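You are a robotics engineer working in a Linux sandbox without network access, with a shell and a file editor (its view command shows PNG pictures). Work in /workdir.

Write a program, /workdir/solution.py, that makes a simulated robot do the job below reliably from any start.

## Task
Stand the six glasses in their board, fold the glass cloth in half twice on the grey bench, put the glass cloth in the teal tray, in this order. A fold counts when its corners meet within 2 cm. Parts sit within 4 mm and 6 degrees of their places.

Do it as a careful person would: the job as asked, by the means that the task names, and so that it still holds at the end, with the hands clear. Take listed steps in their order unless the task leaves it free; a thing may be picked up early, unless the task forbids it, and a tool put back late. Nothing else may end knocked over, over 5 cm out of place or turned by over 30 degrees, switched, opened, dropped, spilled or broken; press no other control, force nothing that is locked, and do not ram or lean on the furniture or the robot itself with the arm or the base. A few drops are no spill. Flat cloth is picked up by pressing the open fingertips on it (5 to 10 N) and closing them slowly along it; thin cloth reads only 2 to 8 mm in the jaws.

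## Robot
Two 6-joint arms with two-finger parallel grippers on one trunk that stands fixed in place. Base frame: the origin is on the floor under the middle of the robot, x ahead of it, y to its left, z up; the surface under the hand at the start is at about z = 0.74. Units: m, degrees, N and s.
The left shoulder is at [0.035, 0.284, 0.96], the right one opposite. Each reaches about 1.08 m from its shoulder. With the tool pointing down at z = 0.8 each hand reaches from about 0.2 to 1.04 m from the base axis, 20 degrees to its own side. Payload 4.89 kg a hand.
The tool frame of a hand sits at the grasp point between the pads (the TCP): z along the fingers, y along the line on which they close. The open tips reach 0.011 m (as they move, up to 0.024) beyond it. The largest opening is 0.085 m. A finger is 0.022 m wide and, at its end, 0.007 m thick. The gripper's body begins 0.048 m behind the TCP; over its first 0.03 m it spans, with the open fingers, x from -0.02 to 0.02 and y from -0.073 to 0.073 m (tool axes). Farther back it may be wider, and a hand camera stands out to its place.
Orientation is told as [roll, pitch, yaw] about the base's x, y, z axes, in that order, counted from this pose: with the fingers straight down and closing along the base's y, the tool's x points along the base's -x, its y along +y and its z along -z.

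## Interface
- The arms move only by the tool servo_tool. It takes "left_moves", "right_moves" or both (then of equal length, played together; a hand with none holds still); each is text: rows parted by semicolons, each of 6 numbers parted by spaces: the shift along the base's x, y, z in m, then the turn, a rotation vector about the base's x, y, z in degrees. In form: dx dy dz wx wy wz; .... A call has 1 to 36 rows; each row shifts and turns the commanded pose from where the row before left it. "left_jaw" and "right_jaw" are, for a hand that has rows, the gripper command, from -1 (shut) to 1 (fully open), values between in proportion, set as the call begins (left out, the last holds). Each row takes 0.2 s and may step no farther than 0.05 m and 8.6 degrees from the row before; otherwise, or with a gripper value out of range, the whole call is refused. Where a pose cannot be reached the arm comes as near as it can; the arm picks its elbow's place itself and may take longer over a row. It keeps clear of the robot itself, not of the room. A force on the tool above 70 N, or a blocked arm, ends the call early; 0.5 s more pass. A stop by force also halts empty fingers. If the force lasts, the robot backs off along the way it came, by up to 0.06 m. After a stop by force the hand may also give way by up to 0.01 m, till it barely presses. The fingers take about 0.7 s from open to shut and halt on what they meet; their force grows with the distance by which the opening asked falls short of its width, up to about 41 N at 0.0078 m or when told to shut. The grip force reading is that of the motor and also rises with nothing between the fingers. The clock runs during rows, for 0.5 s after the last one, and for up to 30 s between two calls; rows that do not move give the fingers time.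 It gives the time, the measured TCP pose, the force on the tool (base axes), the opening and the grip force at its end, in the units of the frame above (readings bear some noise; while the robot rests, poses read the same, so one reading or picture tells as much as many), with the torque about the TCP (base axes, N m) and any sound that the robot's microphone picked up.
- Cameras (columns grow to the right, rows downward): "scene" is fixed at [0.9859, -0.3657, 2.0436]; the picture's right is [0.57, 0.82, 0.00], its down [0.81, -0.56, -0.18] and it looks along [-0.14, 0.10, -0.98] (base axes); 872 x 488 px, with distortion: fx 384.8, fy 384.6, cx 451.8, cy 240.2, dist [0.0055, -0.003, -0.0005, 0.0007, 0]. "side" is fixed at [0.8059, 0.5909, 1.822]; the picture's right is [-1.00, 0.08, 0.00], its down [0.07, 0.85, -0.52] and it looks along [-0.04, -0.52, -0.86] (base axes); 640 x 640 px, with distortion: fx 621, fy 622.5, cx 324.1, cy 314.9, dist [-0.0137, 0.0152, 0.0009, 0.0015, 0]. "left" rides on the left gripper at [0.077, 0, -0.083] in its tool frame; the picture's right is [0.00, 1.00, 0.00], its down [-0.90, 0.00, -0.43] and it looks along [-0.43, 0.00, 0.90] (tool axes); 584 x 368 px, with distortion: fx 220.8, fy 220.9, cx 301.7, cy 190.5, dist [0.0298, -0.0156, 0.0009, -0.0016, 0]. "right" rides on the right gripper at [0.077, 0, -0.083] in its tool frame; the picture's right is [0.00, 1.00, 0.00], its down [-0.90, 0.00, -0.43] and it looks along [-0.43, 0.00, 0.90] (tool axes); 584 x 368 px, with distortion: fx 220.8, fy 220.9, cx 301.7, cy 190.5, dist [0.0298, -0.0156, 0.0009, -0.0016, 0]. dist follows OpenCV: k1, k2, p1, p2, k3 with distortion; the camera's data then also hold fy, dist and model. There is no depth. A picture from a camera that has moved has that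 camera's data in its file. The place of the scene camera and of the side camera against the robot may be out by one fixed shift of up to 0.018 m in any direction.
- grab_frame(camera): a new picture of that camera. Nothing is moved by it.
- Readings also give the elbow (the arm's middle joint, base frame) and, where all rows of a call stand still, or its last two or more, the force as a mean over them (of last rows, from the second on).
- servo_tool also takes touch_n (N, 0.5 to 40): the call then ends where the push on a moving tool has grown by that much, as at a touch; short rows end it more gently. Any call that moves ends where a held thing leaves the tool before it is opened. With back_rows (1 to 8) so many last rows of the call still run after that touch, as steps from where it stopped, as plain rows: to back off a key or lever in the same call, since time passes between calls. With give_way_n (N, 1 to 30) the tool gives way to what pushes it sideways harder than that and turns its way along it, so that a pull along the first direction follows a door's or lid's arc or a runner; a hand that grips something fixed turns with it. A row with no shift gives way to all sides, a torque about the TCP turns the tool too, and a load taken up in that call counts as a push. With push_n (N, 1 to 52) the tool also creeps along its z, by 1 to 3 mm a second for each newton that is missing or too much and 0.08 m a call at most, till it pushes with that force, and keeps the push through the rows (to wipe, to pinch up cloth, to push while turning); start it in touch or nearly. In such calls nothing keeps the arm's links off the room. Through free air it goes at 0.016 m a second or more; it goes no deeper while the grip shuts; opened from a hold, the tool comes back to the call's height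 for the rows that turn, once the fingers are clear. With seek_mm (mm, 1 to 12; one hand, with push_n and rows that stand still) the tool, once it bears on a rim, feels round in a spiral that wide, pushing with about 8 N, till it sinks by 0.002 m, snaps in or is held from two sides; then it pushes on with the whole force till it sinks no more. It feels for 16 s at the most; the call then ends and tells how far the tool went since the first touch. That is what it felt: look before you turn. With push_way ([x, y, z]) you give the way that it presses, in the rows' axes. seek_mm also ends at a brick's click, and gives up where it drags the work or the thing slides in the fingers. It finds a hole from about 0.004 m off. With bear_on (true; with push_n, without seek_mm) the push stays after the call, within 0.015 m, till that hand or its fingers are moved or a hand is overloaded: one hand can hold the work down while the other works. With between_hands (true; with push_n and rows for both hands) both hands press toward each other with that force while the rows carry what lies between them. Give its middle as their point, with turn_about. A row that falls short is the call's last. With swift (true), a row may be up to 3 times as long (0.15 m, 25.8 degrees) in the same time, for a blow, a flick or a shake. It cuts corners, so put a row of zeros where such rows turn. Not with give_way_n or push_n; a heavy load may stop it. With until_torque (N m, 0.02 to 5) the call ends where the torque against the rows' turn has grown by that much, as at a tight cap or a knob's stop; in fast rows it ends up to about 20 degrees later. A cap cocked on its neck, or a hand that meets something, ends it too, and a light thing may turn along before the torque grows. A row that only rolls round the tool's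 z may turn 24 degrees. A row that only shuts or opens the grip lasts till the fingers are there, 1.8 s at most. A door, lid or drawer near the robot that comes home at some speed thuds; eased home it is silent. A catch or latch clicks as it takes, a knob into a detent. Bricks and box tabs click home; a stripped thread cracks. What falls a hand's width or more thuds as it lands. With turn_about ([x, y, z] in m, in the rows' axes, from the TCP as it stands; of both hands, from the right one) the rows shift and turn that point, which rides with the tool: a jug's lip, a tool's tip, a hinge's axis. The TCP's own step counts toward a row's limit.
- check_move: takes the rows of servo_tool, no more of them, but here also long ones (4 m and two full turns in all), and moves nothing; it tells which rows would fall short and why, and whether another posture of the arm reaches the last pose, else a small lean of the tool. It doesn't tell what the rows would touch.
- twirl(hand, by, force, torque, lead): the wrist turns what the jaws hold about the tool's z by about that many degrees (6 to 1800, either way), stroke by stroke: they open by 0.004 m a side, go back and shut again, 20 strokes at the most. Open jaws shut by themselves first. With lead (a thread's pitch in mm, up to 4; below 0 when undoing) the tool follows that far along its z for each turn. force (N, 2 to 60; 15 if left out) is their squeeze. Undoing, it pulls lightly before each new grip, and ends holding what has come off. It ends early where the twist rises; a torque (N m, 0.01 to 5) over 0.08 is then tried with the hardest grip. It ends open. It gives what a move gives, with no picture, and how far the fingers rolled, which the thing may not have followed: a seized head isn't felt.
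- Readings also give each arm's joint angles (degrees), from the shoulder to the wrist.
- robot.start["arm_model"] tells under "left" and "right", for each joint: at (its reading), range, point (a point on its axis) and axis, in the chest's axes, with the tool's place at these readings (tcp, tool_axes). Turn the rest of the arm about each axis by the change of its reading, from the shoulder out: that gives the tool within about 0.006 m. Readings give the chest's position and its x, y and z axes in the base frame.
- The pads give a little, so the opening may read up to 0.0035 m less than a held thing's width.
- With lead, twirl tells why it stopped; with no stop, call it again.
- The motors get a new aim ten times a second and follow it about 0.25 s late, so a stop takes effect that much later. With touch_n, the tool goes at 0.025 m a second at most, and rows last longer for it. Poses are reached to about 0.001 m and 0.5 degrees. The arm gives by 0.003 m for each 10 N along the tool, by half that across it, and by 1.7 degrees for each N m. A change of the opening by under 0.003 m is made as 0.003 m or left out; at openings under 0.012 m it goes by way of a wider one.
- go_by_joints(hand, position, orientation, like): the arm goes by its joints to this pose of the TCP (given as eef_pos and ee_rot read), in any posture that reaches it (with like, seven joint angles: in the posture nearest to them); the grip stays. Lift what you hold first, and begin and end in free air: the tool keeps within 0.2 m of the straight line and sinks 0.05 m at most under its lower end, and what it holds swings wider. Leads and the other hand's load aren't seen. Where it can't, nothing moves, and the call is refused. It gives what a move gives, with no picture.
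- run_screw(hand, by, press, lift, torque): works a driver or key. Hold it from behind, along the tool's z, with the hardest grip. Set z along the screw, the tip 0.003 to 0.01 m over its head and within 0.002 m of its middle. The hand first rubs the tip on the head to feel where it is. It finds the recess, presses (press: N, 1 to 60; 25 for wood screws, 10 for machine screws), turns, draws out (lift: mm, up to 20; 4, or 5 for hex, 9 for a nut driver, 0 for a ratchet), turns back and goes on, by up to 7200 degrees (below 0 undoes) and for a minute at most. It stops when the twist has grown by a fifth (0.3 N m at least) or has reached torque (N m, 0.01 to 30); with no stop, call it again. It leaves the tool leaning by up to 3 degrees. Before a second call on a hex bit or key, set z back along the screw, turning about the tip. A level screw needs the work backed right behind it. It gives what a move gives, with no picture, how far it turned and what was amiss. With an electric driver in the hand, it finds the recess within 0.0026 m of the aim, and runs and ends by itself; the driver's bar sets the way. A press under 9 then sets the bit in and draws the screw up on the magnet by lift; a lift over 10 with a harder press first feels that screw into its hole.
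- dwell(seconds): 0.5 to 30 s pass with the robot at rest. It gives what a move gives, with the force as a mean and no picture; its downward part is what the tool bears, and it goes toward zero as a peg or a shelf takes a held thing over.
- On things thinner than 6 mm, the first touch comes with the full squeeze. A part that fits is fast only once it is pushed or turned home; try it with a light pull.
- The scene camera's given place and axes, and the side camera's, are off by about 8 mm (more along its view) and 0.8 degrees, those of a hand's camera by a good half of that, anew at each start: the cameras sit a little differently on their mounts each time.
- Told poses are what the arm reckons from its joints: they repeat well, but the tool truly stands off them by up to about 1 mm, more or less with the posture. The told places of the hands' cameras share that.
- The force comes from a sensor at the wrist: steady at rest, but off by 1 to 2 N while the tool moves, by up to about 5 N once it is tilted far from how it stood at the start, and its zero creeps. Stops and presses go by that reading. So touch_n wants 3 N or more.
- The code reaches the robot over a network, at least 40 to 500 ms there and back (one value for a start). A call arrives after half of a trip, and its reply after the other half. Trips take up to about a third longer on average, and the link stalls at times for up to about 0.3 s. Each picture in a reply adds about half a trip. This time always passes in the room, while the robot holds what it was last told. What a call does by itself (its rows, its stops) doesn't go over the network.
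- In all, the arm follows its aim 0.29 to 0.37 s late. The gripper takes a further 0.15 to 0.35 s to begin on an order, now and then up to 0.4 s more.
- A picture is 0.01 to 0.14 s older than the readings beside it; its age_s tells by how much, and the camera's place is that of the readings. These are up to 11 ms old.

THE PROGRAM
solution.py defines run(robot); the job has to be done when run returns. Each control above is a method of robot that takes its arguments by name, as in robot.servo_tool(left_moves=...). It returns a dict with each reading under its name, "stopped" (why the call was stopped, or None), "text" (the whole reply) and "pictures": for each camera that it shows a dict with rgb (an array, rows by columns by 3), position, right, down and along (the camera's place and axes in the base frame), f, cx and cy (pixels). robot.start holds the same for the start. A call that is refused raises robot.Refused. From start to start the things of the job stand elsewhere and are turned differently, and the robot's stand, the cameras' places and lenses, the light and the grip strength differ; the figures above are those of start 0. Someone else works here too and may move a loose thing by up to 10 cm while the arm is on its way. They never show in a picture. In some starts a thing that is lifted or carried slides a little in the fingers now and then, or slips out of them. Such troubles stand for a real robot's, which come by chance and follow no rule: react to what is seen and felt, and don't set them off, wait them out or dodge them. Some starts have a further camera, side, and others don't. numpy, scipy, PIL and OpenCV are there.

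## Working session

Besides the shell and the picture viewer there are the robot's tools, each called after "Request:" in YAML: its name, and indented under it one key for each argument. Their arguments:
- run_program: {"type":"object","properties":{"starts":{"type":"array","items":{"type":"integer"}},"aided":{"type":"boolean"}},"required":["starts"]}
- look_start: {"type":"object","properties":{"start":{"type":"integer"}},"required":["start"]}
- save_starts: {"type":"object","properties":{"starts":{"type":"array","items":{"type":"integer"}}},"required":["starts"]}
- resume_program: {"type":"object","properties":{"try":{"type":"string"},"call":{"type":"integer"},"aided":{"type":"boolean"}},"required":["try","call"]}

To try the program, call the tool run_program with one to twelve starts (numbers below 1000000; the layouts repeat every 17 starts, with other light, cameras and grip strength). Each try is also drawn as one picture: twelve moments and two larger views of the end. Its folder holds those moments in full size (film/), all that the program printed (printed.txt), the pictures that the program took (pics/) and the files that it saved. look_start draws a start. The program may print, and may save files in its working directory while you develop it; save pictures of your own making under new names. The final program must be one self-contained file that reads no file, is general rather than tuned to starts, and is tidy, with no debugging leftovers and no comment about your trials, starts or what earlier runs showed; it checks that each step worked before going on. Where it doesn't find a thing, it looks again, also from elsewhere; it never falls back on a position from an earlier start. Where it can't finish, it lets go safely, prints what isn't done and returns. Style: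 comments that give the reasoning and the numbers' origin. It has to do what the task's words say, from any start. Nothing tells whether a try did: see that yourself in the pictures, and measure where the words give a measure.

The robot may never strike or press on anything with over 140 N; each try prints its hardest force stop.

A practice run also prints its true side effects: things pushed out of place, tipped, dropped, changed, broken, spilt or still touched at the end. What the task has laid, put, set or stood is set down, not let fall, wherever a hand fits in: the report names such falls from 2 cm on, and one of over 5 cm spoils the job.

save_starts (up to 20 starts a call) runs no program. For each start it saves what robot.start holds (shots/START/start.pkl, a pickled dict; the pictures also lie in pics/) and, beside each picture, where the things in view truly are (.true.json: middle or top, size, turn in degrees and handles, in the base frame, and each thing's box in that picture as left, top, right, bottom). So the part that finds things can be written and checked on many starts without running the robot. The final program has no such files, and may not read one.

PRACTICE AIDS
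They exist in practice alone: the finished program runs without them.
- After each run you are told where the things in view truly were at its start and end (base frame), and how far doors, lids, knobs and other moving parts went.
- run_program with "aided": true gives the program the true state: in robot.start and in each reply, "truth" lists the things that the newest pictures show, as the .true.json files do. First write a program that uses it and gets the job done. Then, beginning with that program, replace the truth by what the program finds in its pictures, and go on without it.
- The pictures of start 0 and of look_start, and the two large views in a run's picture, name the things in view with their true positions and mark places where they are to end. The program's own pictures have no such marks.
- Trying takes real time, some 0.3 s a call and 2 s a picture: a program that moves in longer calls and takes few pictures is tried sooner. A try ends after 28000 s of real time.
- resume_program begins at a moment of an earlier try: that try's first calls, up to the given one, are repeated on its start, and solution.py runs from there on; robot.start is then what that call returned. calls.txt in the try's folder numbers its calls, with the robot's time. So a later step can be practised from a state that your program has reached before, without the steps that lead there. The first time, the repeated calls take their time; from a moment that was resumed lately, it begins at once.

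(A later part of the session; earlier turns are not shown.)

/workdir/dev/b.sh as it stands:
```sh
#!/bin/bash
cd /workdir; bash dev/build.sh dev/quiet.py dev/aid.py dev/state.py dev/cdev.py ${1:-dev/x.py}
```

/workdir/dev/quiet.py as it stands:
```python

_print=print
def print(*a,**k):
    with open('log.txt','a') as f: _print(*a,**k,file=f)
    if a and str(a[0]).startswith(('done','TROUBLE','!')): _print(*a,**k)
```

```bash
cd /workdir; cat src/40_glasses.py
```

```text
# ---------------------------------------------------------------- the glasses

GRASP_OPENING = 0.066       # 10 mm to spare on each side of a rim
RELEASE_OPENING = 0.052     # frees a glass and still fits between its neighbours in the board
FALLEN_OPENING = 0.06
SEAT = TOP + BOARD[2] - HOLE_DEPTH
# A glass travels round the other glasses instead of over them, so that a slip is a short fall. This
# height still passes over the board if the glass has slid down to the ends of the pads.
CARRY = TOP + 0.046
PITCHES = (0, -8, -16, 16, 24, 32, 40, 46, 50)      # upright if it can be; far holes need the fingers swung outward
LYING = 90 - math.degrees(math.atan2(RIM_RADIUS - FOOT_RADIUS, GLASS_HEIGHT))     # the lean of a fallen glass


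def hand_points(opening):
    """The hand as points in the tool's axes: the fingers, the body and the camera."""
    boxes = finger_boxes(opening) + [((-0.02, 0.02), (-0.073, 0.073), (-0.078, -0.048)),
                                     ((-0.04, 0.04), (-0.06, 0.06), (-0.13, -0.078)),
                                     ((0.052, 0.102), (-0.025, 0.025), (-0.11, -0.063))]
    points = []
    for box in boxes:
        step = 0.006 if box[2][1] > 0 else 0.014
        points += itertools.product(*[np.linspace(a, b, math.ceil((b - a) / step) + 1) for a, b in box])
    return np.array(points)


def clearance(p, points, obstacles):
    """Least distance between the hand at a pose and things the size of a glass (x, y, height)."""
    obstacles = np.reshape(obstacles, (-1, 3))
    obstacles = obstacles[np.linalg.norm(obstacles[:, :2] - p[:2], axis=1) < 0.2]
    world = p[:3] + points @ axes(p).T
    aside = np.linalg.norm(world[:, None, :2] - obstacles[:, :2], axis=2) - RIM_RADIUS
    return float(np.maximum(aside, world[:, None, 2] - obstacles[:, 2]).min(initial=1.0))


def holding(xy, foot, yaw, pitch):
    """The pose that holds an upright glass: its rim 4 mm behind the TCP leaves 26 mm of pad below the rim.

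    The hand may be pitched about the line on which the jaws close; above zero the camera is uppermost.
    It then holds the rim nearer the tips, which keeps the fingers' links above the neighbouring glasses.
    """
    rim = (0.0, 0.0, -0.004 + 0.012 * abs(math.sin(math.radians(pitch))))
    return placed(at(xy, foot + GLASS_HEIGHT), rim, yaw, -pitch * heading(yaw))


class Glasses:
    """Stands the glasses in the board with the left hand, on whose side they are."""

    hand = "left"

    def __init__(self, arms, eyes, bench):
        self.arms, self.eyes, self.bench = arms, eyes, bench
        self.linkage = arms.linkage[self.hand]
        self.loose, self.strays, self.filled, self.heap = [], [], set(), None
        self.misses, self.drawn = [], 0.0

    def stand_all(self):
        """Works on while all goes as planned; after any surprise, and at the end, it looks at everything anew."""
        for round_ in range(16):
            self.take_stock(round_)
            if len(self.filled) == 6:
                return
            if self.draw_board_near():
                continue
            plan = self.plan()
            if plan is None and self.strays:
                self.right_glass(self.strays[round_ % len(self.strays)])
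            while plan is not None and self.stand_one(*plan):
                plan = self.plan()
        raise Trouble("only %d of the six glasses stand in the board" % len(self.filled))

    def take_stock(self, round_):
        """Finds the board, the glasses in it, those on the bench, and those that are neither (strays)."""
        bench, grid = self.bench, self.bench.grid
        for aside in np.roll((0.28, 0.18, 0.38), -round_):
            views = bench.overview([self.hand], aside)
            if bench.find_board(views):
                break
        else:
            raise Trouble("the board was not found")
        covered = self.read_board(self.eyes.look_at(self.hand, at(bench.board, SEAT + 0.03), 0.25))
        self.heap = largest_patch(bench.cloth_map(views, grid, TOP + 0.015)[0] > 0.5)
        on_board = grid.depth(grid.fill(rectangle(bench.board, BOARD)))
        self.loose, self.strays = [], []
        for view in views:
            self.hide_seated(view)
        found = [(*fit_rim(views, spot, span=0.024), spot) for spot in bench.glass_spots(views)]
        for xy, share, spot in sorted(found, key=lambda f: -f[1]):
            print("  spot", xy, "%.2f" % share, end="")  # DEV
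            known = [holes_of(bench.board)[k] for k in self.filled] + self.loose + self.strays
            if len(known) < 6 and share > 0.2 and all(norm(xy - other) > 0.04 for other in known):
                standing = share > 0.55 and grid.read(on_board, xy) < -FOOT_RADIUS and not self.doubted(xy)
                (self.loose if standing else self.strays).append(xy if standing else spot)
        if len(self.filled) + len(self.loose) < 6 and covered is not None:
            self.strays.append(covered)
        print("\n  stock", self.filled, len(self.loose), self.strays)  # DEV

    def read_board(self, view):
        """Tells from above which holes are filled; gives a place where something else covers the wood, or None."""
        bench, grid = self.bench, self.bench.grid
        bench.board = fit_board([view], bench.board)[0]
        on_board = grid.depth(grid.fill(rectangle(bench.board, BOARD))) > 0.006
        wood = np.percentile(grid.mosaic([view], wooden, TOP + BOARD[2])[0][on_board], 90)
        self.filled = set()
        for k, hole in enumerate(holes_of(bench.board)):
            # A glass's thick foot takes all the tint out of the wood under it; a sheen takes half at the most.
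            foot = np.percentile(view.sample(view.yellow, view.project(at(hole + circle(0.006), SEAT + 0.012))), 30)
            xy, share = fit_rim([view], hole, SEAT)
            print("  hole %d %.2f %.2f %.1f" % (k, foot / wood, share, 1000 * norm(xy - hole)), end="")  # DEV
            if share > max(0.3, 1.1 * foot / wood) and norm(xy - hole) < 0.006:
                self.filled.add(k)
        self.hide_seated(view)
        place, share = fit_board([view], bench.board, (4, 3))
        if share > 0.6:
            bench.board = place
        tint, seen = grid.mosaic([view], wooden, TOP + BOARD[2])
        covered = ndimage.gaussian_filter(1.0 * (tint < 0.4 * wood) * on_board * seen, 2.0)
        print("  covered %.2f share %.2f" % (covered.max(), share))  # DEV
        return grid.peak(covered) if covered.max() > 0.4 else None

    def hide_seated(self, view):
        for k in self.filled:
            view.hide(glass_vertices(at(holes_of(self.bench.board)[k], SEAT + GLASS_HEIGHT / 2)), 2)

    def doubted(self, xy, times=2):
        """True where close looks have failed so many times to find what was expected."""
        return sum(norm(xy - place) < 0.03 for place in self.misses) >= times

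    def empty_holes(self):
        """The numbers of the empty holes in the order to fill them.

        The far and the middle ones come first, as the hand is least free there. But a hole may only be
        left till later if the hand still fits between the glasses that will then stand round it.
        """
        holes = holes_of(self.bench.board)
        waiting = sorted(set(range(6)) - self.filled,
                         key=lambda k: norm(holes[k] - self.linkage.base[:2]) - 0.3 * norm(holes[k] - self.bench.board[:2]))

        def can_wait(k):
            others = [at(holes[j], SEAT + GLASS_HEIGHT) for j in self.filled | set(waiting) if j != k]
            return any(self.yaws(holes[k], SEAT, pitch, others, RELEASE_OPENING) for pitch in PITCHES)

        order = []
        while waiting:
            order.insert(0, next(filter(can_wait, waiting), waiting[0]))
            waiting.remove(order[0])
        return order

    def obstacles(self, but=None):
        """The glasses, and the cloth as discs of their size, each as x, y and height."""
        holes, grid = holes_of(self.bench.board), self.bench.grid
        cloth = grid.xy[::4, ::4][grid.depth(self.heap)[::4, ::4] > RIM_RADIUS]
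        return np.vstack([at(cloth, TOP + 0.05)] + [at(holes[k], SEAT + GLASS_HEIGHT) for k in self.filled]
                         + [at(xy, TOP + GLASS_HEIGHT) for xy in self.loose + self.strays if xy is not but])

    def yaws(self, xy, foot, pitch, obstacles, opening):
        """The yaws at which the hand reaches a glass here and clears its neighbours, with the clearance."""
        points, found = hand_points(opening), []
        for yaw in np.arange(-200.0, 185.0, 5.0):
            p = holding(xy, foot, yaw, pitch)
            if self.linkage.reaches(p) and self.linkage.reaches(raised(p, 0.06)):
                found.append((yaw, clearance(p, points, obstacles)))
        return [(yaw, room) for yaw, room in found if room > 0.002]

    def route(self, start, goal, obstacles):
        """A smooth way for a carried glass: clear of the others, over the bench, little of it over the board."""
        grid = self.bench.grid
        pulls = np.array([r * heading(a) for r in (0.05, 0.13, 0.25) for a in range(0, 360, 24)])
        t = np.linspace(0.0, 1.0, 41)[:, None]
        ways = ((1 - t) ** 3 * start + 3 * t * (1 - t) ** 2 * (start + pulls)[:, None, None]
                + 3 * t ** 2 * (1 - t) * (goal + pulls)[None, :, None] + t ** 3 * goal).reshape(-1, len(t), 2)
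        apart = np.linalg.norm(grid.xy[:, :, None] - obstacles[:, :2], axis=3).min(2, initial=1.0)
        # Two rims touch at 0.046 m; the fingertips pass above them.
        cost = (1 + 60 * np.clip(0.085 - apart, 0, 1) + 4 * grid.fill(rectangle(self.bench.board, BOARD))
                + 150 * np.clip(0.05 - grid.depth(self.bench.top()), 0, 1))
        lengths = np.linalg.norm(np.diff(ways, axis=1), axis=2)
        total = np.sum(lengths * grid.read(cost, ways[:, 1:], 99.0), axis=1)
        ends = min(0.054, grid.read(apart, start) - 0.003)
        total[grid.read(apart, ways).min(1) < ends] = np.inf
        return ways[np.argmin(total)] if np.isfinite(total.min()) else None

    def plan(self):
        """The next glass, its hole, the hand's pitch, and the poses that carry it there; or None."""
        holes = holes_of(self.bench.board)
        for k in self.empty_holes():
            for glass in sorted(self.loose, key=lambda xy: norm(xy - holes[k])):
                obstacles = self.obstacles(but=glass)
                way = self.route(glass, holes[k], obstacles)
                if way is None:
                    continue
                along = np.r_[0.0, np.cumsum(np.linalg.norm(np.diff(way, axis=0), axis=1))]
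                for pitch in PITCHES:
                    puts = self.yaws(holes[k], SEAT, pitch, obstacles, RELEASE_OPENING)
                    takes = self.yaws(glass, TOP, pitch, obstacles, GRASP_OPENING) if puts else []
                    # Little turning is good, but a millimetre of room is worth 15 degrees of it.
                    pairs = sorted((abs(put - take) + 0.3 * abs(take - self.arms.aim[self.hand][5])
                                    - 15000 * (min(room, 0.01) + min(more_room, 0.012)), take, put)
                                   for put, room in puts for take, more_room in takes)
                    for _, take, put in pairs[:30]:
                        poses = [holding(xy, CARRY, take + (put - take) * s, pitch)
                                 for xy, s in zip(way, along / along[-1])]
                        if all(self.linkage.reaches(p, 0.006) for p in poses):
                            return glass, k, pitch, np.array(poses)
        return None

    def stand_one(self, glass, k, pitch, way):
        """Takes one glass to its hole; False after any surprise."""
        arms, hand = self.arms, self.hand
        print("plan", glass, k, pitch, way[0, 5], way[-1, 5])  # DEV
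        xy = self.aim_at(glass, way[0, 5], pitch)
        if xy is None:
            self.misses.append(glass)
            return False
        if not self.take(holding(xy, TOP, way[0, 5], pitch)):
            return False
        way[:, :2] += np.linspace(1.0, 0.0, len(way))[:, None] * (xy - glass)
        if arms.go({hand: way}, speed=0.14, ramp=2, wait=1) or not self.holds():
            self.put_down()
            return False
        if not self.insert(k, way[-1, 5], pitch):
            if self.holds():
                arms.go({hand: way[::-1]}, speed=0.14, ramp=2)
            self.put_down()
            return False
        self.loose = [other for other in self.loose if other is not glass]
        self.filled.add(k)
        return True

    def aim_at(self, glass, yaw, pitch):
        """Comes down over a glass, looking, till two looks agree on where it stands; None if it is not there."""
        xy = glass
        self.arms.travel({self.hand: raised(holding(xy, TOP, yaw, pitch), 0.06)}, {self.hand: GRASP_OPENING})
        for look in range(4):
            seen, share = fit_rim([self.eyes.look(self.hand)], xy, span=0.008)
            print("  rim", 1000 * (seen - xy), "%.2f" % share)  # DEV
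            if share < 0.35 or norm(seen - glass) > 0.01:
                break
            if look and norm(seen - xy) < 0.0015:
                return seen
            xy = seen
            # The fingertips stay a centimetre above the rim.
            self.arms.go({self.hand: raised(holding(xy, TOP, yaw, pitch), 0.034)}, speed=0.1, wait=1)
        return None

    def take(self, grasp, opening=GRASP_OPENING):
        """Lowers the open fingers round a glass and grips it."""
        if not self.arms.go({self.hand: grasp}, ramp=0, touch_n=5):
            self.arms.grip({self.hand: 0.032}, wait=3)      # 8 mm short of the width gives the full grip
            if self.holds():
                return True
        self.leave(opening)
        return False

    def holds(self):
        return 0.036 < self.arms.width(self.hand) < 0.049

    def put_down(self):
        """Lowers what the hand still holds till it touches, and leaves it."""
        if self.holds():
            self.arms.go({self.hand: raised(self.arms.aim[self.hand], -0.12)}, ramp=0, touch_n=4)
        self.leave(RELEASE_OPENING + 0.006 if self.holds() else None)

    def leave(self, opening):
        if opening:
            self.arms.grip({self.hand: opening}, wait=2)
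        self.arms.go({self.hand: raised(self.arms.aim[self.hand], 0.06)}, speed=0.12, wait=1)
        self.arms.resync([self.hand])

    def insert(self, k, yaw, pitch):
        """Looks at the board once more and lowers the glass till it touches; lets go if that is the hole's floor."""
        arms, hand = self.arms, self.hand
        view, known = self.eyes.look(hand), holes_of(self.bench.board)[k]
        self.hide_seated(view)
        view.hide(glass_vertices(at(known, CARRY + GLASS_HEIGHT / 2)), 2)
        place, share = fit_board([view], self.bench.board, (12, 6, 3))
        hole = holes_of(place)[k]
        print("  board", 1000 * (hole - known), "%.2f" % share)  # DEV
        if share < 0.5:
            # The board may have been moved. If two looks from above have since found it here, it is only hidden.
            self.misses.append(known)
            if not self.doubted(known, 3):
                return False
            hole = known
        elif norm(hole - known) < 0.002:
            hole = (hole + known) / 2       # only part of the board is in view, so both looks count
        seated = holding(hole, SEAT, yaw, pitch)
        arms.go({hand: raised(seated, CARRY - SEAT)}, speed=0.05)
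        touched = arms.go({hand: raised(seated, -0.006)}, ramp=0, touch_n=4)
        print("  seat %.1f" % (1000 * (arms.aim[hand][2] - seated[2])), bool(touched))  # DEV
        # A glass that stops high has met the board's top or has slid in the fingers: it is taken anew.
        if not self.holds() or arms.aim[hand][2] > seated[2] + HOLE_DEPTH / 2:
            arms.go({hand: raised(seated, CARRY - SEAT)}, speed=0.05)
            return False
        self.leave(RELEASE_OPENING)
        return True

    def find_fallen(self, spot):
        """The middle of a stray glass and the way its mouth leans, from three views; None if none is there."""
        target = at(spot, TOP + 0.03)
        views = [self.eyes.look_at(self.hand, target, 0.2, None, slant) for slant in ((0, 0), (8, 22), (8, -22))]
        for view in views:
            self.hide_seated(view)
        # The height of its middle and its lean: upright or lying, on the bench or the board, or askew in a hole.
        ways = [(0.03, 0.0), (0.02, LYING)]
        if norm(spot - self.bench.board[:2]) < 0.15:
            ways += [(0.05, 0.0), (0.04, LYING), (0.038, 45.0)]
        seeds = []
        for height, tilt in ways:
            for angle in range(0, 360 if tilt else 1, 15):
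                middle, lean = at(spot, TOP + height), tilt * heading(angle)
                score, shift = best_shift(views, glass_vertices(middle, lean), glassy, 0.044)
                seeds.append((score, np.r_[middle + shift, lean]))
        fits = [fit_outline(views, lambda p: glass_vertices(p[:3], p[3:]), seed, (0.01, 0.01, 0.002, 6.0, 6.0),
                            glassy, 0.03, (6, 4, 3)) for _, seed in sorted(seeds, key=lambda s: -s[0])[:8]]
        numbers, share = max(fits, key=lambda f: f[1])
        print("  fallen", numbers, norm(numbers[3:]), [round(f[1], 2) for f in fits])  # DEV
        return (numbers[:3], numbers[3:]) if share > 0.35 else None

    def right_glass(self, spot):
        """Takes a stray glass across its axis, turns it upright in the air and sets it on a free place."""
        arms, hand = self.arms, self.hand
        found = self.find_fallen(spot)
        self.misses = [place for place in self.misses if norm(place - spot) > 0.05]
        obstacles = self.obstacles(but=spot)
        chosen = found and self.grasp_across(*found, obstacles)
        if not chosen:
            return
        grasp, pitch, last_pitch = chosen
        last = self.free_place(grasp, last_pitch, obstacles)
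        print("  grasp", grasp, pitch, last_pitch, last)  # DEV
        if last is None:
            return
        # The pitch changes evenly in the hand's own axes, so that the jaws' line ends level.
        first = shifted(grasp, up=last[2] - grasp[2])
        way = np.linspace(first, last, 12)
        for p, s in zip(way, np.linspace(0.0, 1.0, 12)):
            roll = (1 - s) * (grasp[3:5] @ across(heading(grasp[5])))
            p[3:5] = roll * across(heading(p[5])) - (pitch + s * (last_pitch - pitch)) * heading(p[5])
        way = [p if self.linkage.reaches(p) else self.linkage.eased(p[:3], (0, 0, 0), p[5], p[3:5]) for p in way]
        arms.travel({hand: raised(grasp, 0.05)}, {hand: FALLEN_OPENING})
        if self.take(grasp, FALLEN_OPENING):
            arms.go({hand: [p for p in way if p is not None]}, speed=0.12, ramp=2)
            self.put_down()

    def grasp_across(self, middle, lean, obstacles):
        """The best pose across a stray glass, its pitch, and the pitch that then stands it up; or None."""
        grid, tilt, points = self.bench.grid, norm(lean), hand_points(FALLEN_OPENING)
        grip = middle + swing(-lean).apply([0.0, 0.0, 0.014])
        on_board = grid.depth(grid.fill(rectangle(self.bench.board, BOARD)))
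        options = []
        # With the camera on the side of the mouth (sense 1) more pitch raises the mouth; else less does.
        # The hand may also roll a little round the glass, for reach or for room.
        for sense, pitch, roll, askew in itertools.product((1, -1), (-32, -24, -12, 0, 12, 24, 36, 50),
                                                           (0, -8, 8, -16, 16), (0, -12, 12)):
            yaw = nearest_turn(bearing(-sense * lean) + askew, bearing(self.linkage.outward(grip)))
            grasp = placed(grip, (0, 0, 0.014), yaw, roll * across(heading(yaw)) - pitch * heading(yaw))
            if not (self.linkage.reaches(grasp) and self.linkage.reaches(raised(grasp, 0.08), 0.0)):
                continue
            world = grasp[:3] + points @ axes(grasp).T
            floor = TOP + BOARD[2] * (grid.read(on_board, world) > -0.004)
            if clearance(grasp, points, obstacles) > 0.002 and np.min(world[:, 2] - floor) > 0.003:
                last_pitch = float(np.clip(pitch + sense * tilt, -28, 50))
                left_over = tilt - abs(last_pitch - pitch)
                # A glass that leans by less than 15 degrees settles on its foot. One that cannot be turned
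                # so far from here is only laid where there is room for another go.
                options.append((left_over + 100 * (left_over > 15) + 0.1 * abs(pitch) + 0.2 * (abs(askew) + abs(roll)),
                                grasp, pitch, last_pitch if left_over <= 15 else pitch))
        return min(options, key=lambda o: o[0])[1:] if options else None

    def free_place(self, grasp, pitch, obstacles):
        """A pose with this pitch 0.1 m over a free and handy place of the bench, or None."""
        grid, points = self.bench.grid, hand_points(GRASP_OPENING)
        room = np.minimum.reduce([np.linalg.norm(grid.xy[:, :, None] - obstacles[:, :2], axis=3).min(2, initial=1.0),
                                  grid.depth(self.bench.top()) + 0.01,
                                  0.02 - grid.depth(grid.fill(rectangle(self.bench.board, BOARD)))])
        handy = np.linalg.norm(grid.xy - self.linkage.base[:2], axis=2) < 0.78
        free = grid.peak(np.minimum(room, 0.13) - 0.15 * np.linalg.norm(grid.xy - grasp[:2], axis=2) + handy)
        poses = [placed(at(free, TOP + 0.1), (0, 0, 0.014), yaw, -pitch * heading(yaw)) for yaw in range(-160, 161, 20)]
        poses = [p for p in poses if self.linkage.reaches(p) and self.linkage.reaches(raised(p, -0.07))]
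        return max(poses, default=None,
                   key=lambda p: min(clearance(raised(p, -0.07), points, obstacles), 0.02) - 1e-5 * abs(p[5] - grasp[5]))

    def draw_board_near(self):
        """If a hole is out of reach, draws the board nearer by a hole, as little as will do; True if it did."""
        arms, hand, board = self.arms, self.hand, self.bench.board
        holes = [holes_of(board)[k] for k in self.empty_holes()]
        farthest = max(holes, key=lambda h: norm(h - self.linkage.base[:2]))
        handle = min(holes, key=lambda h: unit(h - board[:2]) @ self.linkage.outward(board))
        way = unit(handle - board[:2])
        for pull in np.arange(0.0, 0.046 - self.drawn, 0.005):
            if self.yaws(farthest + pull * way, SEAT, 50 if self.drawn else 46, [], RELEASE_OPENING):
                break
        else:
            raise Trouble("the far holes of the board are out of reach")
        if pull == 0:
            return False
        pull += 0.004
        # The shut fingertips (22 mm by 16) go 7 mm into the hole (39 mm), and have 8 mm of play to its wall.
        yaw = nearest_turn(bearing(way) + 90, 0.0, 180.0)
        inside = self.linkage.eased(at(handle, TOP + BOARD[2] + 0.03), (0, 0, tip_reach(0)), yaw)
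        arms.travel({hand: inside}, {hand: 0.0})
        if not arms.go({hand: raised(inside, -0.035)}, ramp=0, touch_n=5):
            arms.go({hand: shifted(arms.aim[hand], (pull + 0.008) * way)}, speed=0.03)
            arms.go({hand: shifted(arms.aim[hand], -0.008 * way)}, speed=0.03)
            self.drawn += pull
        self.leave(None)
        return True
```

```bash
cd /workdir; cat dev/mock2.py; bash dev/b.sh; timeout 500 python3 dev/mock2.py 12 2>&1 | tail -30 | cut -c1-200
```

```text
"""dev: drives the cloth's steps on a kinematic stand-in with a made-up sheet"""
import sys,re,runpy,os
os.chdir('/tmp'); src=open('/workdir/dev/mock.py').read().replace("runpy.run_path('/workdir/solution.py')['run'](Mock())","")
exec(src); G={}; exec(compile(open('/workdir/solution.py').read(),'solution.py','exec'),G); globals().update({k:v for k,v in G.items() if k[0]!='_'})
G['print']=print=__builtins__.print
sys.path.insert(0,'/workdir/dev'); import lay
r=Spy(Mock()); A=Arms(r); E=Eyes(A); B=Bench(A,E); L=lay.layout(s); B.board,B.tray,B.edge,B.left=L.board,L.tray,L.edge,L.left
m=np.array([B.edge+0.18,0.0]); shape=[rectangle((*m,90),(LONG,SHORT))]
Bench.cloth_map=lambda self,views,grid,z:(grid.fill(shape[0])*1.0,np.ones(grid.shape,bool))
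Cloth.lopsided=lambda self,h,f=Cloth.lopsided:f(self,h) and False; Bench.find_rectangle=lambda s,*a:s.tray; G["BOUND"]=1e9
Arms.width=lambda self,h:max(0.005,self.reading[h+'_grip_width']); Cloth.dev=lambda *a,**k:None
C=Cloth(A,E,B); sh=C.find(); C.take_step(sh)
for f in (lambda:C.fold_on_diagonal(sh),lambda:C.spread_by(sh,sh.long_edge())):
    try: f()
    except Mishap as e: print(e); C.set_down()
shape[0]=rectangle((*m,90),(LONG,SHORT/2)); C.folds=1; C.redraw(C.find()); C.take_step(C.find())
shape[0]=rectangle((*m,0),(LONG/2,SHORT/2)); C.take_step(C.find()); C.take_step(C.find())
shape[0]=rectangle(B.tray,(LONG/2,SHORT/2)); print(C.take_step(C.find()))
C.holding=['right']; C.drop_tail(m); print('ok',r.t)
  span 0.397 pull 0.0
  span 0.405 pull 0.0
  span 0.413 pull 0.0
  span 0.421 pull 0.0
  span 0.429 pull 0.0
  span 0.437 pull 0.0
the hands do not hold the corners that they should
  lane y -0.030 inside 0.060 room 0.080 slant 0
  pin [np.float64(0.0), np.float64(0.0)]
  retaken [(5.0, np.float64(0.0)), (5.0, np.float64(0.0))]
  lane y -0.030 inside 0.060 room 0.066 slant 0
  oversize [-7. -7. -7. -7. -7. -7. -7. -7. -7.] [-2. -2. -2. -2. -2. -2. -2. -2. -2. -2. -2. -2. -2. -2. -2.]
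  left aim -22.5  right aim -6.5  pinch w45 left 5.0 mm 0.0 N true [ 95 278  63 178] moved [0 0 0 0] right 5.0 mm 0.0 N true [ -67 -250  -35 -150] moved [0 0 0 0]
  left lines -18.5 13.0
  right lines -48.5 13.0
  lane y -0.060 inside 0.050 room 0.177 slant 0
  oversize [-7. -7. -7. -7. -7. -7. -7. -7. -7.] [-2. -2. -2. -2. -2. -2. -2. -2. -2. -2. -2. -2. -2. -2. -2.]
  close 128
  pin [np.float64(0.0), np.float64(0.0)]
  retaken [(5.0, np.float64(0.0)), (5.0, np.float64(0.0))]
  lane y -0.060 inside 0.050 room 0.179 slant 0
  oversize [-7. -7. -7. -7. -7. -7. -7. -7. -7.] [-2. -2. -2. -2. -2. -2. -2. -2. -2. -2. -2. -2. -2. -2. -2.]
  close 147
  tray [ 0.013   0.0349 -0.3323] 0.34265734265734266
  pin [np.float64(0.0)]
  retaken [(5.0, np.float64(0.0))]
  oversize [-6. -6. -6. -6. -6. -6. -6. -6. -6.] [-1. -1. -1. -1. -1. -1. -1. -1. -1. -1. -1. -1. -1. -1. -1.]
  close 169
True
ok 281.8000000000002
```

Request:
run_program:
  starts: [51,52,53,54,55,56,57,58,59,60,61,62]
  aided: true

```text
start 51: the program ran to its end; ended at 707 s after 340 calls; force stops 0; side effects: none; picture: runs/050_start51/film.png
truly, at the start (base frame, m): tasting board middle [0.894, 0.166, 0.75], turned -154.0 degrees; tasting glass middle [0.617, -0.039, 0.77], turned -131.0 degrees; tasting glass middle [0.7, 0.235, 0.77], turned 172.0 degrees; tasting glass middle [0.541, 0.29, 0.77], turned -137.0 degrees; tasting glass middle [0.581, 0.105, 0.77], turned -35.0 degrees; tasting glass middle [0.692, 0.316, 0.77], turned -8.0 degrees; tasting glass middle [0.746, -0.007, 0.77], turned -59.0 degrees; glass cloth middle [0.657, -0.157, 0.761], its own corners [[0.655, -0.059, 0.755], [0.741, -0.106, 0.742], [0.697, -0.146, 0.794], [0.507, -0.246, 0.744]],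 26% lying open; grey bench top [0.83, -0.15, 0.74], turned -90.0 degrees; linen tray top [0.722, -0.43, 0.744], turned -93.0 degrees; teal tray middle [0.722, -0.43, 0.752], turned -93.0 degrees
truly, at the end (base frame, m): tasting board middle [0.894, 0.166, 0.75], turned -154.0 degrees; tasting glass middle [0.851, 0.11, 0.776], turned -132.0 degrees; tasting glass middle [0.965, 0.165, 0.776], turned 172.0 degrees; tasting glass middle [0.823, 0.166, 0.776], turned -137.0 degrees; tasting glass middle [0.879, 0.195, 0.776], turned -35.0 degrees; tasting glass middle [0.936, 0.223, 0.776], turned -7.0 degrees; tasting glass middle [0.909, 0.138, 0.776], turned -59.0 degrees; glass cloth middle [0.711, -0.417, 0.748], its own corners [[0.593, -0.463, 0.759], [0.591, -0.46, 0.749], [0.592, -0.46, 0.747], [0.599, -0.465, 0.745]], 26% lying open; grey bench top [0.83, -0.15, 0.74], turned -90.0 degrees; linen tray top [0.722, -0.43, 0.744], turned -93.0 degrees; teal tray middle [0.722, -0.43, 0.752], turned -93.0 degrees
!mishap stopped in row 23 (right hand): the held thing left the tool; the commanded pose is now the measured one
!mishap the cloth slipped from the fingers
done 340 707.0

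start 52: the program ran to its end; ended at 521 s after 284 calls; force stops 0; side effects: none; picture: runs/050_start52/film.png
truly, at the start (base frame, m): tasting board middle [0.835, 0.023, 0.75], turned -95.0 degrees; tasting glass middle [0.5, 0.268, 0.77], turned -143.0 degrees; tasting glass middle [0.587, 0.037, 0.77], turned 98.0 degrees; tasting glass middle [0.764, 0.247, 0.77], turned 125.0 degrees; tasting glass middle [0.544, 0.368, 0.77], turned 25.0 degrees; tasting glass middle [0.661, 0.151, 0.77], turned 177.0 degrees; tasting glass middle [0.784, 0.344, 0.77], turned 136.0 degrees; glass cloth middle [0.636, -0.231, 0.761], its own corners [[0.627, -0.133, 0.755], [0.708, -0.169, 0.742], [0.681, -0.213, 0.808], [0.557, -0.341, 0.741]], 24% lying open; grey bench top [0.78, -0.15, 0.74], turned -90.0 degrees; linen tray top [0.743, -0.47, 0.744], turned -89.0 degrees; teal tray middle [0.743, -0.47, 0.752], turned -89.0 degrees
truly, at the end (base frame, m): tasting board middle [0.835, 0.023, 0.75], turned -95.0 degrees; tasting glass middle [0.804, 0.026, 0.776], turned -143.0 degrees; tasting glass middle [0.798, -0.039, 0.776], turned 99.0 degrees; tasting glass middle [0.867, 0.019, 0.776], turned 125.0 degrees; tasting glass middle [0.81, 0.089, 0.776], turned 25.0 degrees; tasting glass middle [0.862, -0.044, 0.776], turned 176.0 degrees; tasting glass middle [0.872, 0.083, 0.776], turned 135.0 degrees; glass cloth middle [0.624, -0.029, 0.742], its own corners [[0.73, 0.186, 0.758], [0.489, 0.185, 0.741], [0.485, -0.246, 0.741], [0.72, -0.237, 0.743]], 89% lying open; grey bench top [0.78, -0.15, 0.74], turned -90.0 degrees; linen tray top [0.743, -0.47, 0.744], turned -89.0 degrees; teal tray middle [0.743, -0.47, 0.752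], turned -89.0 degrees
TROUBLE out of dev time
done 284 520.4

start 53: the program ran to its end; ended at 569 s after 282 calls; force stops 0; side effects: none; picture: runs/050_start53/film.png
truly, at the start (base frame, m): tasting board middle [0.833, 0.342, 0.75], turned 157.0 degrees; tasting glass middle [0.593, 0.562, 0.77], turned 136.0 degrees; tasting glass middle [0.509, 0.332, 0.77], turned -74.0 degrees; tasting glass middle [0.515, 0.234, 0.77], turned -79.0 degrees; tasting glass middle [0.587, 0.458, 0.77], turned -24.0 degrees; tasting glass middle [0.5, 0.462, 0.77], turned 110.0 degrees; tasting glass middle [0.715, 0.194, 0.77], turned 75.0 degrees; glass cloth middle [0.621, 0.023, 0.762], its own corners [[0.606, 0.121, 0.758], [0.689, 0.069, 0.742], [0.659, 0.037, 0.802], [0.529, -0.084, 0.741]], 24% lying open; grey bench top [0.78, 0.05, 0.74], turned -90.0 degrees; linen tray top [0.714, -0.316, 0.744], turned -113.0 degrees; teal tray middle [0.714, -0.316, 0.752], turned -113.0 degrees
truly, at the end (base frame, m): tasting board middle [0.833, 0.342, 0.75], turned 158.0 degrees; tasting glass middle [0.762, 0.337, 0.776], turned 142.0 degrees; tasting glass middle [0.846, 0.371, 0.776], turned -74.0 degrees; tasting glass middle [0.822, 0.312, 0.776], turned -79.0 degrees; tasting glass middle [0.881, 0.287, 0.776], turned -23.0 degrees; tasting glass middle [0.787, 0.395, 0.776], turned 110.0 degrees; tasting glass middle [0.905, 0.347, 0.776], turned 75.0 degrees; glass cloth middle [0.621, 0.056, 0.742], its own corners [[0.755, 0.268, 0.759], [0.475, 0.272, 0.741], [0.488, -0.162, 0.745], [0.765, -0.152, 0.759]], 95% lying open; grey bench top [0.78, 0.05, 0.74], turned -90.0 degrees; linen tray top [0.714, -0.316, 0.744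], turned -113.0 degrees; teal tray middle [0.714, -0.316, 0.752], turned -113.0 degrees
!mishap there is no room to pinch the cloth
TROUBLE out of dev time
done 282 567.7

start 54: the program ran to its end; ended at 693 s after 350 calls; force stops 0; side effects: none; picture: runs/050_start54/film.png
truly, at the start (base frame, m): tasting board middle [0.916, 0.388, 0.75], turned 165.0 degrees; tasting glass middle [0.629, 0.261, 0.77], turned -47.0 degrees; tasting glass middle [0.908, 0.243, 0.77], turned 74.0 degrees; tasting glass middle [0.833, 0.11, 0.77], turned -156.0 degrees; tasting glass middle [0.706, 0.118, 0.77], turned -37.0 degrees; tasting glass middle [0.708, 0.327, 0.77], turned 107.0 degrees; tasting glass middle [0.69, 0.443, 0.77], turned 165.0 degrees; glass cloth middle [0.832, -0.084, 0.76], its own corners [[0.799, 0.018, 0.756], [0.896, -0.015, 0.742], [0.862, -0.078, 0.783], [0.759, -0.196, 0.742]], 27% lying open; grey bench top [0.88, -0.05, 0.74], turned -90.0 degrees; linen tray top [0.853, -0.368, 0.744], turned -69.0 degrees
truly, at the end (base frame, m): tasting board middle [0.917, 0.388, 0.75], turned 165.0 degrees; tasting glass middle [0.863, 0.435, 0.776], turned -47.0 degrees; tasting glass middle [0.987, 0.403, 0.776], turned 74.0 degrees; tasting glass middle [0.909, 0.357, 0.776], turned -156.0 degrees; tasting glass middle [0.847, 0.373, 0.776], turned -37.0 degrees; tasting glass middle [0.97, 0.341, 0.776], turned 107.0 degrees; tasting glass middle [0.924, 0.419, 0.776], turned 165.0 degrees; glass cloth middle [0.937, -0.154, 0.761], its own corners [[0.904, -0.116, 0.741], [0.91, -0.114, 0.742], [0.867, -0.149, 0.746], [0.992, -0.186, 0.741]], 18% lying open; grey bench top [0.88, -0.05, 0.74], turned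 -90.0 degrees; linen tray top [0.853, -0.368, 0.744], turned -69.0 degrees; teal tray middle [0.853, -0.368, 0.752], turned -69.0 degrees
!mishap stopped in row 4 (right hand): the held thing left the tool; the commanded pose is now the measured one
TROUBLE out of dev time
done 350 692.7

start 55: the program ran to its end; ended at 507 s after 294 calls; force stops 0; side effects: none; picture: runs/050_start55/film.png
truly, at the start (base frame, m): tasting board middle [0.838, 0.305, 0.75], turned -98.0 degrees; tasting glass middle [0.586, 0.304, 0.77], turned 46.0 degrees; tasting glass middle [0.591, 0.197, 0.77], turned -105.0 degrees; tasting glass middle [0.646, 0.047, 0.77], turned -151.0 degrees; tasting glass middle [0.681, 0.407, 0.77], turned 93.0 degrees; tasting glass middle [0.683, 0.308, 0.77], turned -146.0 degrees; tasting glass middle [0.69, 0.129, 0.77], turned 54.0 degrees; glass cloth middle [0.743, -0.121, 0.761], its own corners [[0.756, -0.017, 0.757], [0.821, -0.086, 0.742], [0.796, -0.139, 0.777], [0.582, -0.183, 0.742]], 27% lying open; grey bench top [0.88, -0.05, 0.74], turned -90.0 degrees; linen tray top [0.81, -0.441, 0.744], turned -73.0 degrees; teal tray middle [0.81, -0.441, 0.752], turned -73.0 degrees
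truly, at the end (base frame, m): tasting board middle [0.838, 0.306, 0.75], turned -98.0 degrees; tasting glass middle [0.807, 0.311, 0.776], turned 46.0 degrees; tasting glass middle [0.798, 0.248, 0.776], turned -105.0 degrees; tasting glass middle [0.815, 0.375, 0.776], turned -145.0 degrees; tasting glass middle [0.88, 0.363, 0.776], turned 88.0 degrees; tasting glass middle [0.87, 0.302, 0.776], turned -147.0 degrees; tasting glass middle [0.86, 0.239, 0.776], turned 54.0 degrees; glass cloth middle [0.915, -0.234, 0.751], its own corners [[0.98, -0.298, 0.741], [0.792, -0.173, 0.751], [0.778, -0.111, 0.742], [0.869, -0.222, 0.751]], 26% lying open; grey bench top [0.88, -0.05, 0.74], turned -90.0 degrees; linen tray top [0.81, -0.441, 0.744], turned -73.0 degrees; teal tray middle [0.81, -0.441, 0.752], turned -73.0 degrees
TROUBLE out of dev time
done 294 507.2

start 56: the program ran to its end; ended at 701 s after 377 calls; force stops 0; side effects: none; picture: runs/050_start56/film.png
truly, at the start (base frame, m): tasting board middle [0.835, 0.333, 0.75], turned -116.0 degrees; tasting glass middle [0.576, 0.397, 0.77], turned -102.0 degrees; tasting glass middle [0.811, 0.048, 0.77], turned 12.0 degrees; tasting glass middle [0.544, 0.223, 0.77], turned 3.0 degrees; tasting glass middle [0.559, 0.308, 0.77], turned -167.0 degrees; tasting glass middle [0.663, 0.265, 0.77], turned 31.0 degrees; tasting glass middle [0.637, 0.118, 0.77], turned 179.0 degrees; glass cloth middle [0.748, -0.069, 0.761], its own corners [[0.79, 0.032, 0.752], [0.822, -0.057, 0.742], [0.776, -0.072, 0.796], [0.632, -0.12, 0.741]], 24% lying open; grey bench top [0.83, -0.1, 0.74], turned -90.0 degrees; linen tray top [0.813, -0.443, 0.744], turned -93.0 degrees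; teal tray middle [0.813, -0.443, 0.752], turned -93.0 degrees
truly, at the end (base frame, m): tasting board middle [0.835, 0.333, 0.75], turned -116.0 degrees; tasting glass middle [0.893, 0.376, 0.776], turned -105.0 degrees; tasting glass middle [0.864, 0.319, 0.776], turned 12.0 degrees; tasting glass middle [0.808, 0.347, 0.776], turned 3.0 degrees; tasting glass middle [0.836, 0.405, 0.776], turned -168.0 degrees; tasting glass middle [0.779, 0.29, 0.776], turned 9.0 degrees; tasting glass middle [0.836, 0.26, 0.776], turned 176.0 degrees; glass cloth middle [0.695, -0.059, 0.746], its own corners [[0.547, -0.15, 0.747], [0.751, -0.316, 0.744], [0.541, 0.052, 0.741], [0.742, 0.193, 0.751]], 56% lying open; grey bench top [0.83, -0.1, 0.74], turned -90.0 degrees; linen tray top [0.867, -0.465, 0.744], turned -103.0 degrees; teal tray middle [0.867, -0.465, 0.752], turned -103.0 degrees
!mishap stopped in row 21 (right hand): the held thing left the tool; the commanded pose is now the measured one
!mishap stopped in row 19 (right hand): the held thing left the tool; the commanded pose is now the measured one
TROUBLE out of dev time
done 377 700.2

start 57: the program ran to its end; ended at 569 s after 287 calls; force stops 0; side effects: none; picture: runs/050_start57/film.png
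truly, at the start (base frame, m): tasting board middle [0.811, 0.241, 0.75], turned 75.0 degrees; tasting glass middle [0.653, 0.187, 0.77], turned -9.0 degrees; tasting glass middle [0.509, 0.193, 0.77], turned 164.0 degrees; tasting glass middle [0.494, 0.325, 0.77], turned -158.0 degrees; tasting glass middle [0.538, 0.423, 0.77], turned 93.0 degrees; tasting glass middle [0.619, 0.421, 0.77], turned 130.0 degrees; tasting glass middle [0.665, 0.047, 0.77], turned -128.0 degrees; glass cloth middle [0.655, -0.153, 0.76], its own corners [[0.635, -0.05, 0.754], [0.726, -0.095, 0.742], [0.684, -0.134, 0.787], [0.541, -0.268, 0.749]], 26% lying open; grey bench top [0.78, -0.1, 0.74], turned -90.0 degrees; linen tray top [0.651, -0.414, 0.744], turned -103.0 degrees; teal tray middle [0.651, -0.414, 0.752], turned -103.0 degrees
truly, at the end (base frame, m): tasting board middle [0.811, 0.241, 0.75], turned 75.0 degrees; tasting glass middle [0.842, 0.233, 0.776], turned -6.0 degrees; tasting glass middle [0.781, 0.25, 0.776], turned 163.0 degrees; tasting glass middle [0.764, 0.189, 0.776], turned -158.0 degrees; tasting glass middle [0.798, 0.312, 0.776], turned 93.0 degrees; tasting glass middle [0.859, 0.295, 0.776], turned 130.0 degrees; tasting glass middle [0.826, 0.171, 0.776], turned -128.0 degrees; glass cloth middle [0.752, -0.223, 0.748], its own corners [[0.557, -0.207, 0.741], [0.546, -0.249, 0.741], [0.95, -0.295, 0.744], [0.864, -0.166, 0.747]], 41% lying open; grey bench top [0.78, -0.1, 0.74], turned -90.0 degrees; linen tray top [0.651, -0.414, 0.744], turned -103.0 degrees; teal tray middle [0.651, -0.414, 0.752], turned -103.0 degrees
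!mishap the cloth slipped from the fingers
!mishap stopped in row 18 (right hand): the held thing left the tool; the commanded pose is now the measured one
TROUBLE out of dev time
done 287 569.0

start 58: the program ran to its end; ended at 747 s after 400 calls; force stops 0; side effects: none; picture: runs/050_start58/film.png
truly, at the start (base frame, m): tasting board middle [0.876, 0.242, 0.75], turned 19.0 degrees; tasting glass middle [0.677, 0.318, 0.77], turned -43.0 degrees; tasting glass middle [0.755, 0.432, 0.77], turned -142.0 degrees; tasting glass middle [0.616, 0.231, 0.77], turned 120.0 degrees; tasting glass middle [0.513, 0.418, 0.77], turned -33.0 degrees; tasting glass middle [0.603, 0.341, 0.77], turned -2.0 degrees; tasting glass middle [0.559, 0.116, 0.77], turned 153.0 degrees; glass cloth middle [0.673, -0.078, 0.76], its own corners [[0.639, 0.025, 0.749], [0.738, -0.01, 0.742], [0.674, -0.071, 0.792], [0.599, -0.199, 0.741]], 25% lying open; grey bench top [0.78, 0.0, 0.74], turned -90.0 degrees; linen tray top [0.757, -0.401, 0.744], turned -101.0 degrees; teal tray middle [0.757, -0.401, 0.752], turned -101.0 degrees
truly, at the end (base frame, m): tasting board middle [0.876, 0.242, 0.75], turned 19.0 degrees; tasting glass middle [0.928, 0.293, 0.776], turned -43.0 degrees; tasting glass middle [0.948, 0.232, 0.776], turned -146.0 degrees; tasting glass middle [0.885, 0.212, 0.776], turned 133.0 degrees; tasting glass middle [0.806, 0.251, 0.776], turned -33.0 degrees; tasting glass middle [0.866, 0.272, 0.776], turned -2.0 degrees; tasting glass middle [0.827, 0.192, 0.776], turned 153.0 degrees; glass cloth middle [0.86, -0.244, 0.759], its own corners [[0.885, -0.239, 0.794], [0.926, -0.199, 0.762], [0.967, -0.25, 0.753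], [0.882, -0.239, 0.789]], 14% lying open; grey bench top [0.78, 0.0, 0.74], turned -90.0 degrees; linen tray top [0.757, -0.401, 0.744], turned -101.0 degrees; teal tray middle [0.757, -0.401, 0.752], turned -101.0 degrees
TROUBLE out of dev time
done 400 746.7

start 59: the program ran to its end; ended at 723 s after 335 calls; force stops 2, the hardest at 80 N; side effects: none; picture: runs/050_start59/film.png
truly, at the start (base frame, m): tasting board middle [1.088, 0.204, 0.75], turned 81.0 degrees; tasting glass middle [0.725, 0.057, 0.77], turned 22.0 degrees; tasting glass middle [0.771, 0.211, 0.77], turned -41.0 degrees; tasting glass middle [0.94, 0.311, 0.77], turned -54.0 degrees; tasting glass middle [0.709, 0.341, 0.77], turned 93.0 degrees; tasting glass middle [0.847, 0.316, 0.77], turned -154.0 degrees; tasting glass middle [0.667, 0.15, 0.77], turned 0.0 degrees; glass cloth middle [0.778, -0.061, 0.76], its own corners [[0.795, 0.048, 0.744], [0.844, -0.031, 0.741], [0.831, -0.075, 0.784], [0.607, -0.096, 0.741]], 26% lying open; grey bench top [0.93, -0.05, 0.74], turned -90.0 degrees; linen tray top [0.819, -0.345, 0.744], turned -91.0 degrees; teal tray middle [0.819, -0.345, 0.752], turned -91.0 degrees
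truly, at the end (base frame, m): tasting board middle [1.058, 0.209, 0.75], turned 81.0 degrees; tasting glass middle [1.027, 0.214, 0.776], turned 22.0 degrees; tasting glass middle [1.09, 0.204, 0.776], turned -41.0 degrees; tasting glass middle [1.08, 0.14, 0.776], turned -54.0 degrees; tasting glass middle [1.037, 0.277, 0.776], turned 92.0 degrees; tasting glass middle [1.1, 0.267, 0.776], turned -153.0 degrees; tasting glass middle [1.015, 0.15, 0.776], turned 0.0 degrees; glass cloth middle [0.954, -0.18, 0.753], its own corners [[0.784, -0.157, 0.746], [1.002, -0.23, 0.747], [1.007, -0.276, 0.741], [0.862, -0.074, 0.741]], 28% lying open; grey bench top [0.93, -0.05, 0.74], turned -90.0 degrees; linen tray top [0.819, -0.345, 0.744], turned -91.0 degrees; teal tray middle [0.819, -0.345, 0.752], turned -91.0 degrees
!mishap the cloth slipped from the fingers
!mishap stopped in row 11 (right hand): the force on the tool passed its limit at 70 N (the readings are from after the stop); the commanded pose is now the measured one
TROUBLE out of dev time
done 335 722.2

start 60: the program ran to its end; ended at 692 s after 318 calls; force stops 0; side effects: none; picture: runs/050_start60/film.png
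truly, at the start (base frame, m): tasting board middle [0.954, 0.17, 0.75], turned -10.0 degrees; tasting glass middle [0.629, -0.028, 0.77], turned -60.0 degrees; tasting glass middle [0.565, 0.27, 0.77], turned -62.0 degrees; tasting glass middle [0.796, 0.238, 0.77], turned -148.0 degrees; tasting glass middle [0.644, 0.319, 0.77], turned 99.0 degrees; tasting glass middle [0.625, 0.056, 0.77], turned -147.0 degrees; tasting glass middle [0.765, 0.095, 0.77], turned 74.0 degrees; glass cloth middle [0.71, -0.12, 0.759], its own corners [[0.714, -0.016, 0.759], [0.785, -0.084, 0.742], [0.727, -0.116, 0.787], [0.61, -0.21, 0.741]], 26% lying open; grey bench top [0.83, -0.15, 0.74], turned -90.0 degrees; linen tray top [0.798, -0.503, 0.744], turned -67.0 degrees
truly, at the end (base frame, m): tasting board middle [0.954, 0.17, 0.75], turned -10.0 degrees; tasting glass middle [0.887, 0.149, 0.776], turned -65.0 degrees; tasting glass middle [0.897, 0.212, 0.776], turned -62.0 degrees; tasting glass middle [1.013, 0.128, 0.776], turned -144.0 degrees; tasting glass middle [0.96, 0.201, 0.776], turned 99.0 degrees; tasting glass middle [0.949, 0.138, 0.776], turned -142.0 degrees; tasting glass middle [1.023, 0.189, 0.776], turned 74.0 degrees; glass cloth middle [0.802, -0.488, 0.747], its own corners [[0.849, -0.374, 0.745], [0.859, -0.376, 0.746], [0.858, -0.375, 0.753], [0.859, -0.378, 0.755]], 26% lying open; grey bench top [0.83, -0.15, 0.74], turned -90.0 degrees; linen tray top [0.798, -0.503, 0.744], turned -67.0 degrees; teal tray middle [0.798, -0.503, 0.752], turned -67.0 degrees
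done 318 690.7

start 61: the program ran to its end; ended at 567 s after 278 calls; force stops 0; side effects: none; picture: runs/050_start61/film.png
truly, at the start (base frame, m): tasting board middle [0.841, 0.12, 0.75], turned -93.0 degrees; tasting glass middle [0.48, 0.275, 0.77], turned -144.0 degrees; tasting glass middle [0.577, -0.047, 0.77], turned -52.0 degrees; tasting glass middle [0.57, 0.278, 0.77], turned 70.0 degrees; tasting glass middle [0.692, 0.268, 0.77], turned -98.0 degrees; tasting glass middle [0.517, 0.067, 0.77], turned -159.0 degrees; tasting glass middle [0.667, 0.094, 0.77], turned -168.0 degrees; glass cloth middle [0.625, -0.151, 0.76], its own corners [[0.619, -0.05, 0.751], [0.695, -0.106, 0.742], [0.664, -0.147, 0.794], [0.468, -0.236, 0.741]], 26% lying open; grey bench top [0.78, -0.15, 0.74], turned -90.0 degrees; linen tray top [0.643, -0.548, 0.744], turned -81.0 degrees; teal tray middle [0.643, -0.548, 0.752], turned -81.0 degrees
truly, at the end (base frame, m): tasting board middle [0.841, 0.12, 0.75], turned -93.0 degrees; tasting glass middle [0.813, 0.185, 0.776], turned -144.0 degrees; tasting glass middle [0.807, 0.057, 0.776], turned -52.0 degrees; tasting glass middle [0.877, 0.182, 0.776], turned 70.0 degrees; tasting glass middle [0.873, 0.118, 0.776], turned -97.0 degrees; tasting glass middle [0.81, 0.122, 0.776], turned -159.0 degrees; tasting glass middle [0.87, 0.055, 0.776], turned -169.0 degrees; glass cloth middle [0.651, 0.006, 0.746], its own corners [[0.495, 0.092, 0.744], [0.714, 0.241, 0.741], [0.499, -0.097, 0.745], [0.719, -0.236, 0.763]], 57% lying open; grey bench top [0.78, -0.15, 0.74], turned -90.0 degrees; linen tray top [0.643, -0.548, 0.744], turned -81.0 degrees; teal tray middle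 [0.643, -0.548, 0.752], turned -81.0 degrees
!mishap the cloth slipped from the fingers
!mishap stopped in row 19 (right hand): the held thing left the tool; the commanded pose is now the measured one
TROUBLE out of dev time
done 278 565.9

start 62: the program ran to its end; ended at 693 s after 367 calls; force stops 0; side effects: none; picture: runs/050_start62/film.png
truly, at the start (base frame, m): tasting board middle [0.918, 0.196, 0.75], turned 166.0 degrees; tasting glass middle [0.876, 0.495, 0.77], turned 108.0 degrees; tasting glass middle [0.693, 0.308, 0.77], turned -154.0 degrees; tasting glass middle [0.68, 0.193, 0.77], turned 78.0 degrees; tasting glass middle [0.696, 0.404, 0.77], turned 50.0 degrees; tasting glass middle [0.615, 0.529, 0.77], turned -95.0 degrees; tasting glass middle [0.917, 0.394, 0.77], turned -169.0 degrees; glass cloth middle [0.772, -0.035, 0.761], its own corners [[0.76, 0.072, 0.75], [0.822, 0.009, 0.741], [0.804, -0.022, 0.783], [0.684, -0.133, 0.741]], 24% lying open; grey bench top [0.88, 0.0, 0.74], turned -90.0 degrees; linen tray top [0.749, -0.398, 0.744], turned -99.0 degrees; teal tray middle [0.749, -0.398, 0.752], turned -99.0 degrees
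truly, at the end (base frame, m): tasting board middle [0.918, 0.196, 0.75], turned 166.0 degrees; tasting glass middle [0.988, 0.212, 0.776], turned 108.0 degrees; tasting glass middle [0.927, 0.227, 0.776], turned -153.0 degrees; tasting glass middle [0.911, 0.166, 0.776], turned 79.0 degrees; tasting glass middle [0.848, 0.181, 0.776], turned 51.0 degrees; tasting glass middle [0.864, 0.242, 0.776], turned -95.0 degrees; tasting glass middle [0.972, 0.149, 0.776], turned -169.0 degrees; glass cloth middle [0.737, -0.386, 0.747], its own corners [[0.619, -0.422, 0.751], [0.621, -0.423, 0.759], [0.619, -0.427, 0.745], [0.617, -0.423, 0.748]], 26% lying open; grey bench top [0.88, 0.0, 0.74], turned -90.0 degrees; linen tray top [0.749, -0.398, 0.744], turned -99.0 degrees; teal tray middle [0.749, -0.398, 0.752], turned -99.0 degrees
done 367 692.5
```

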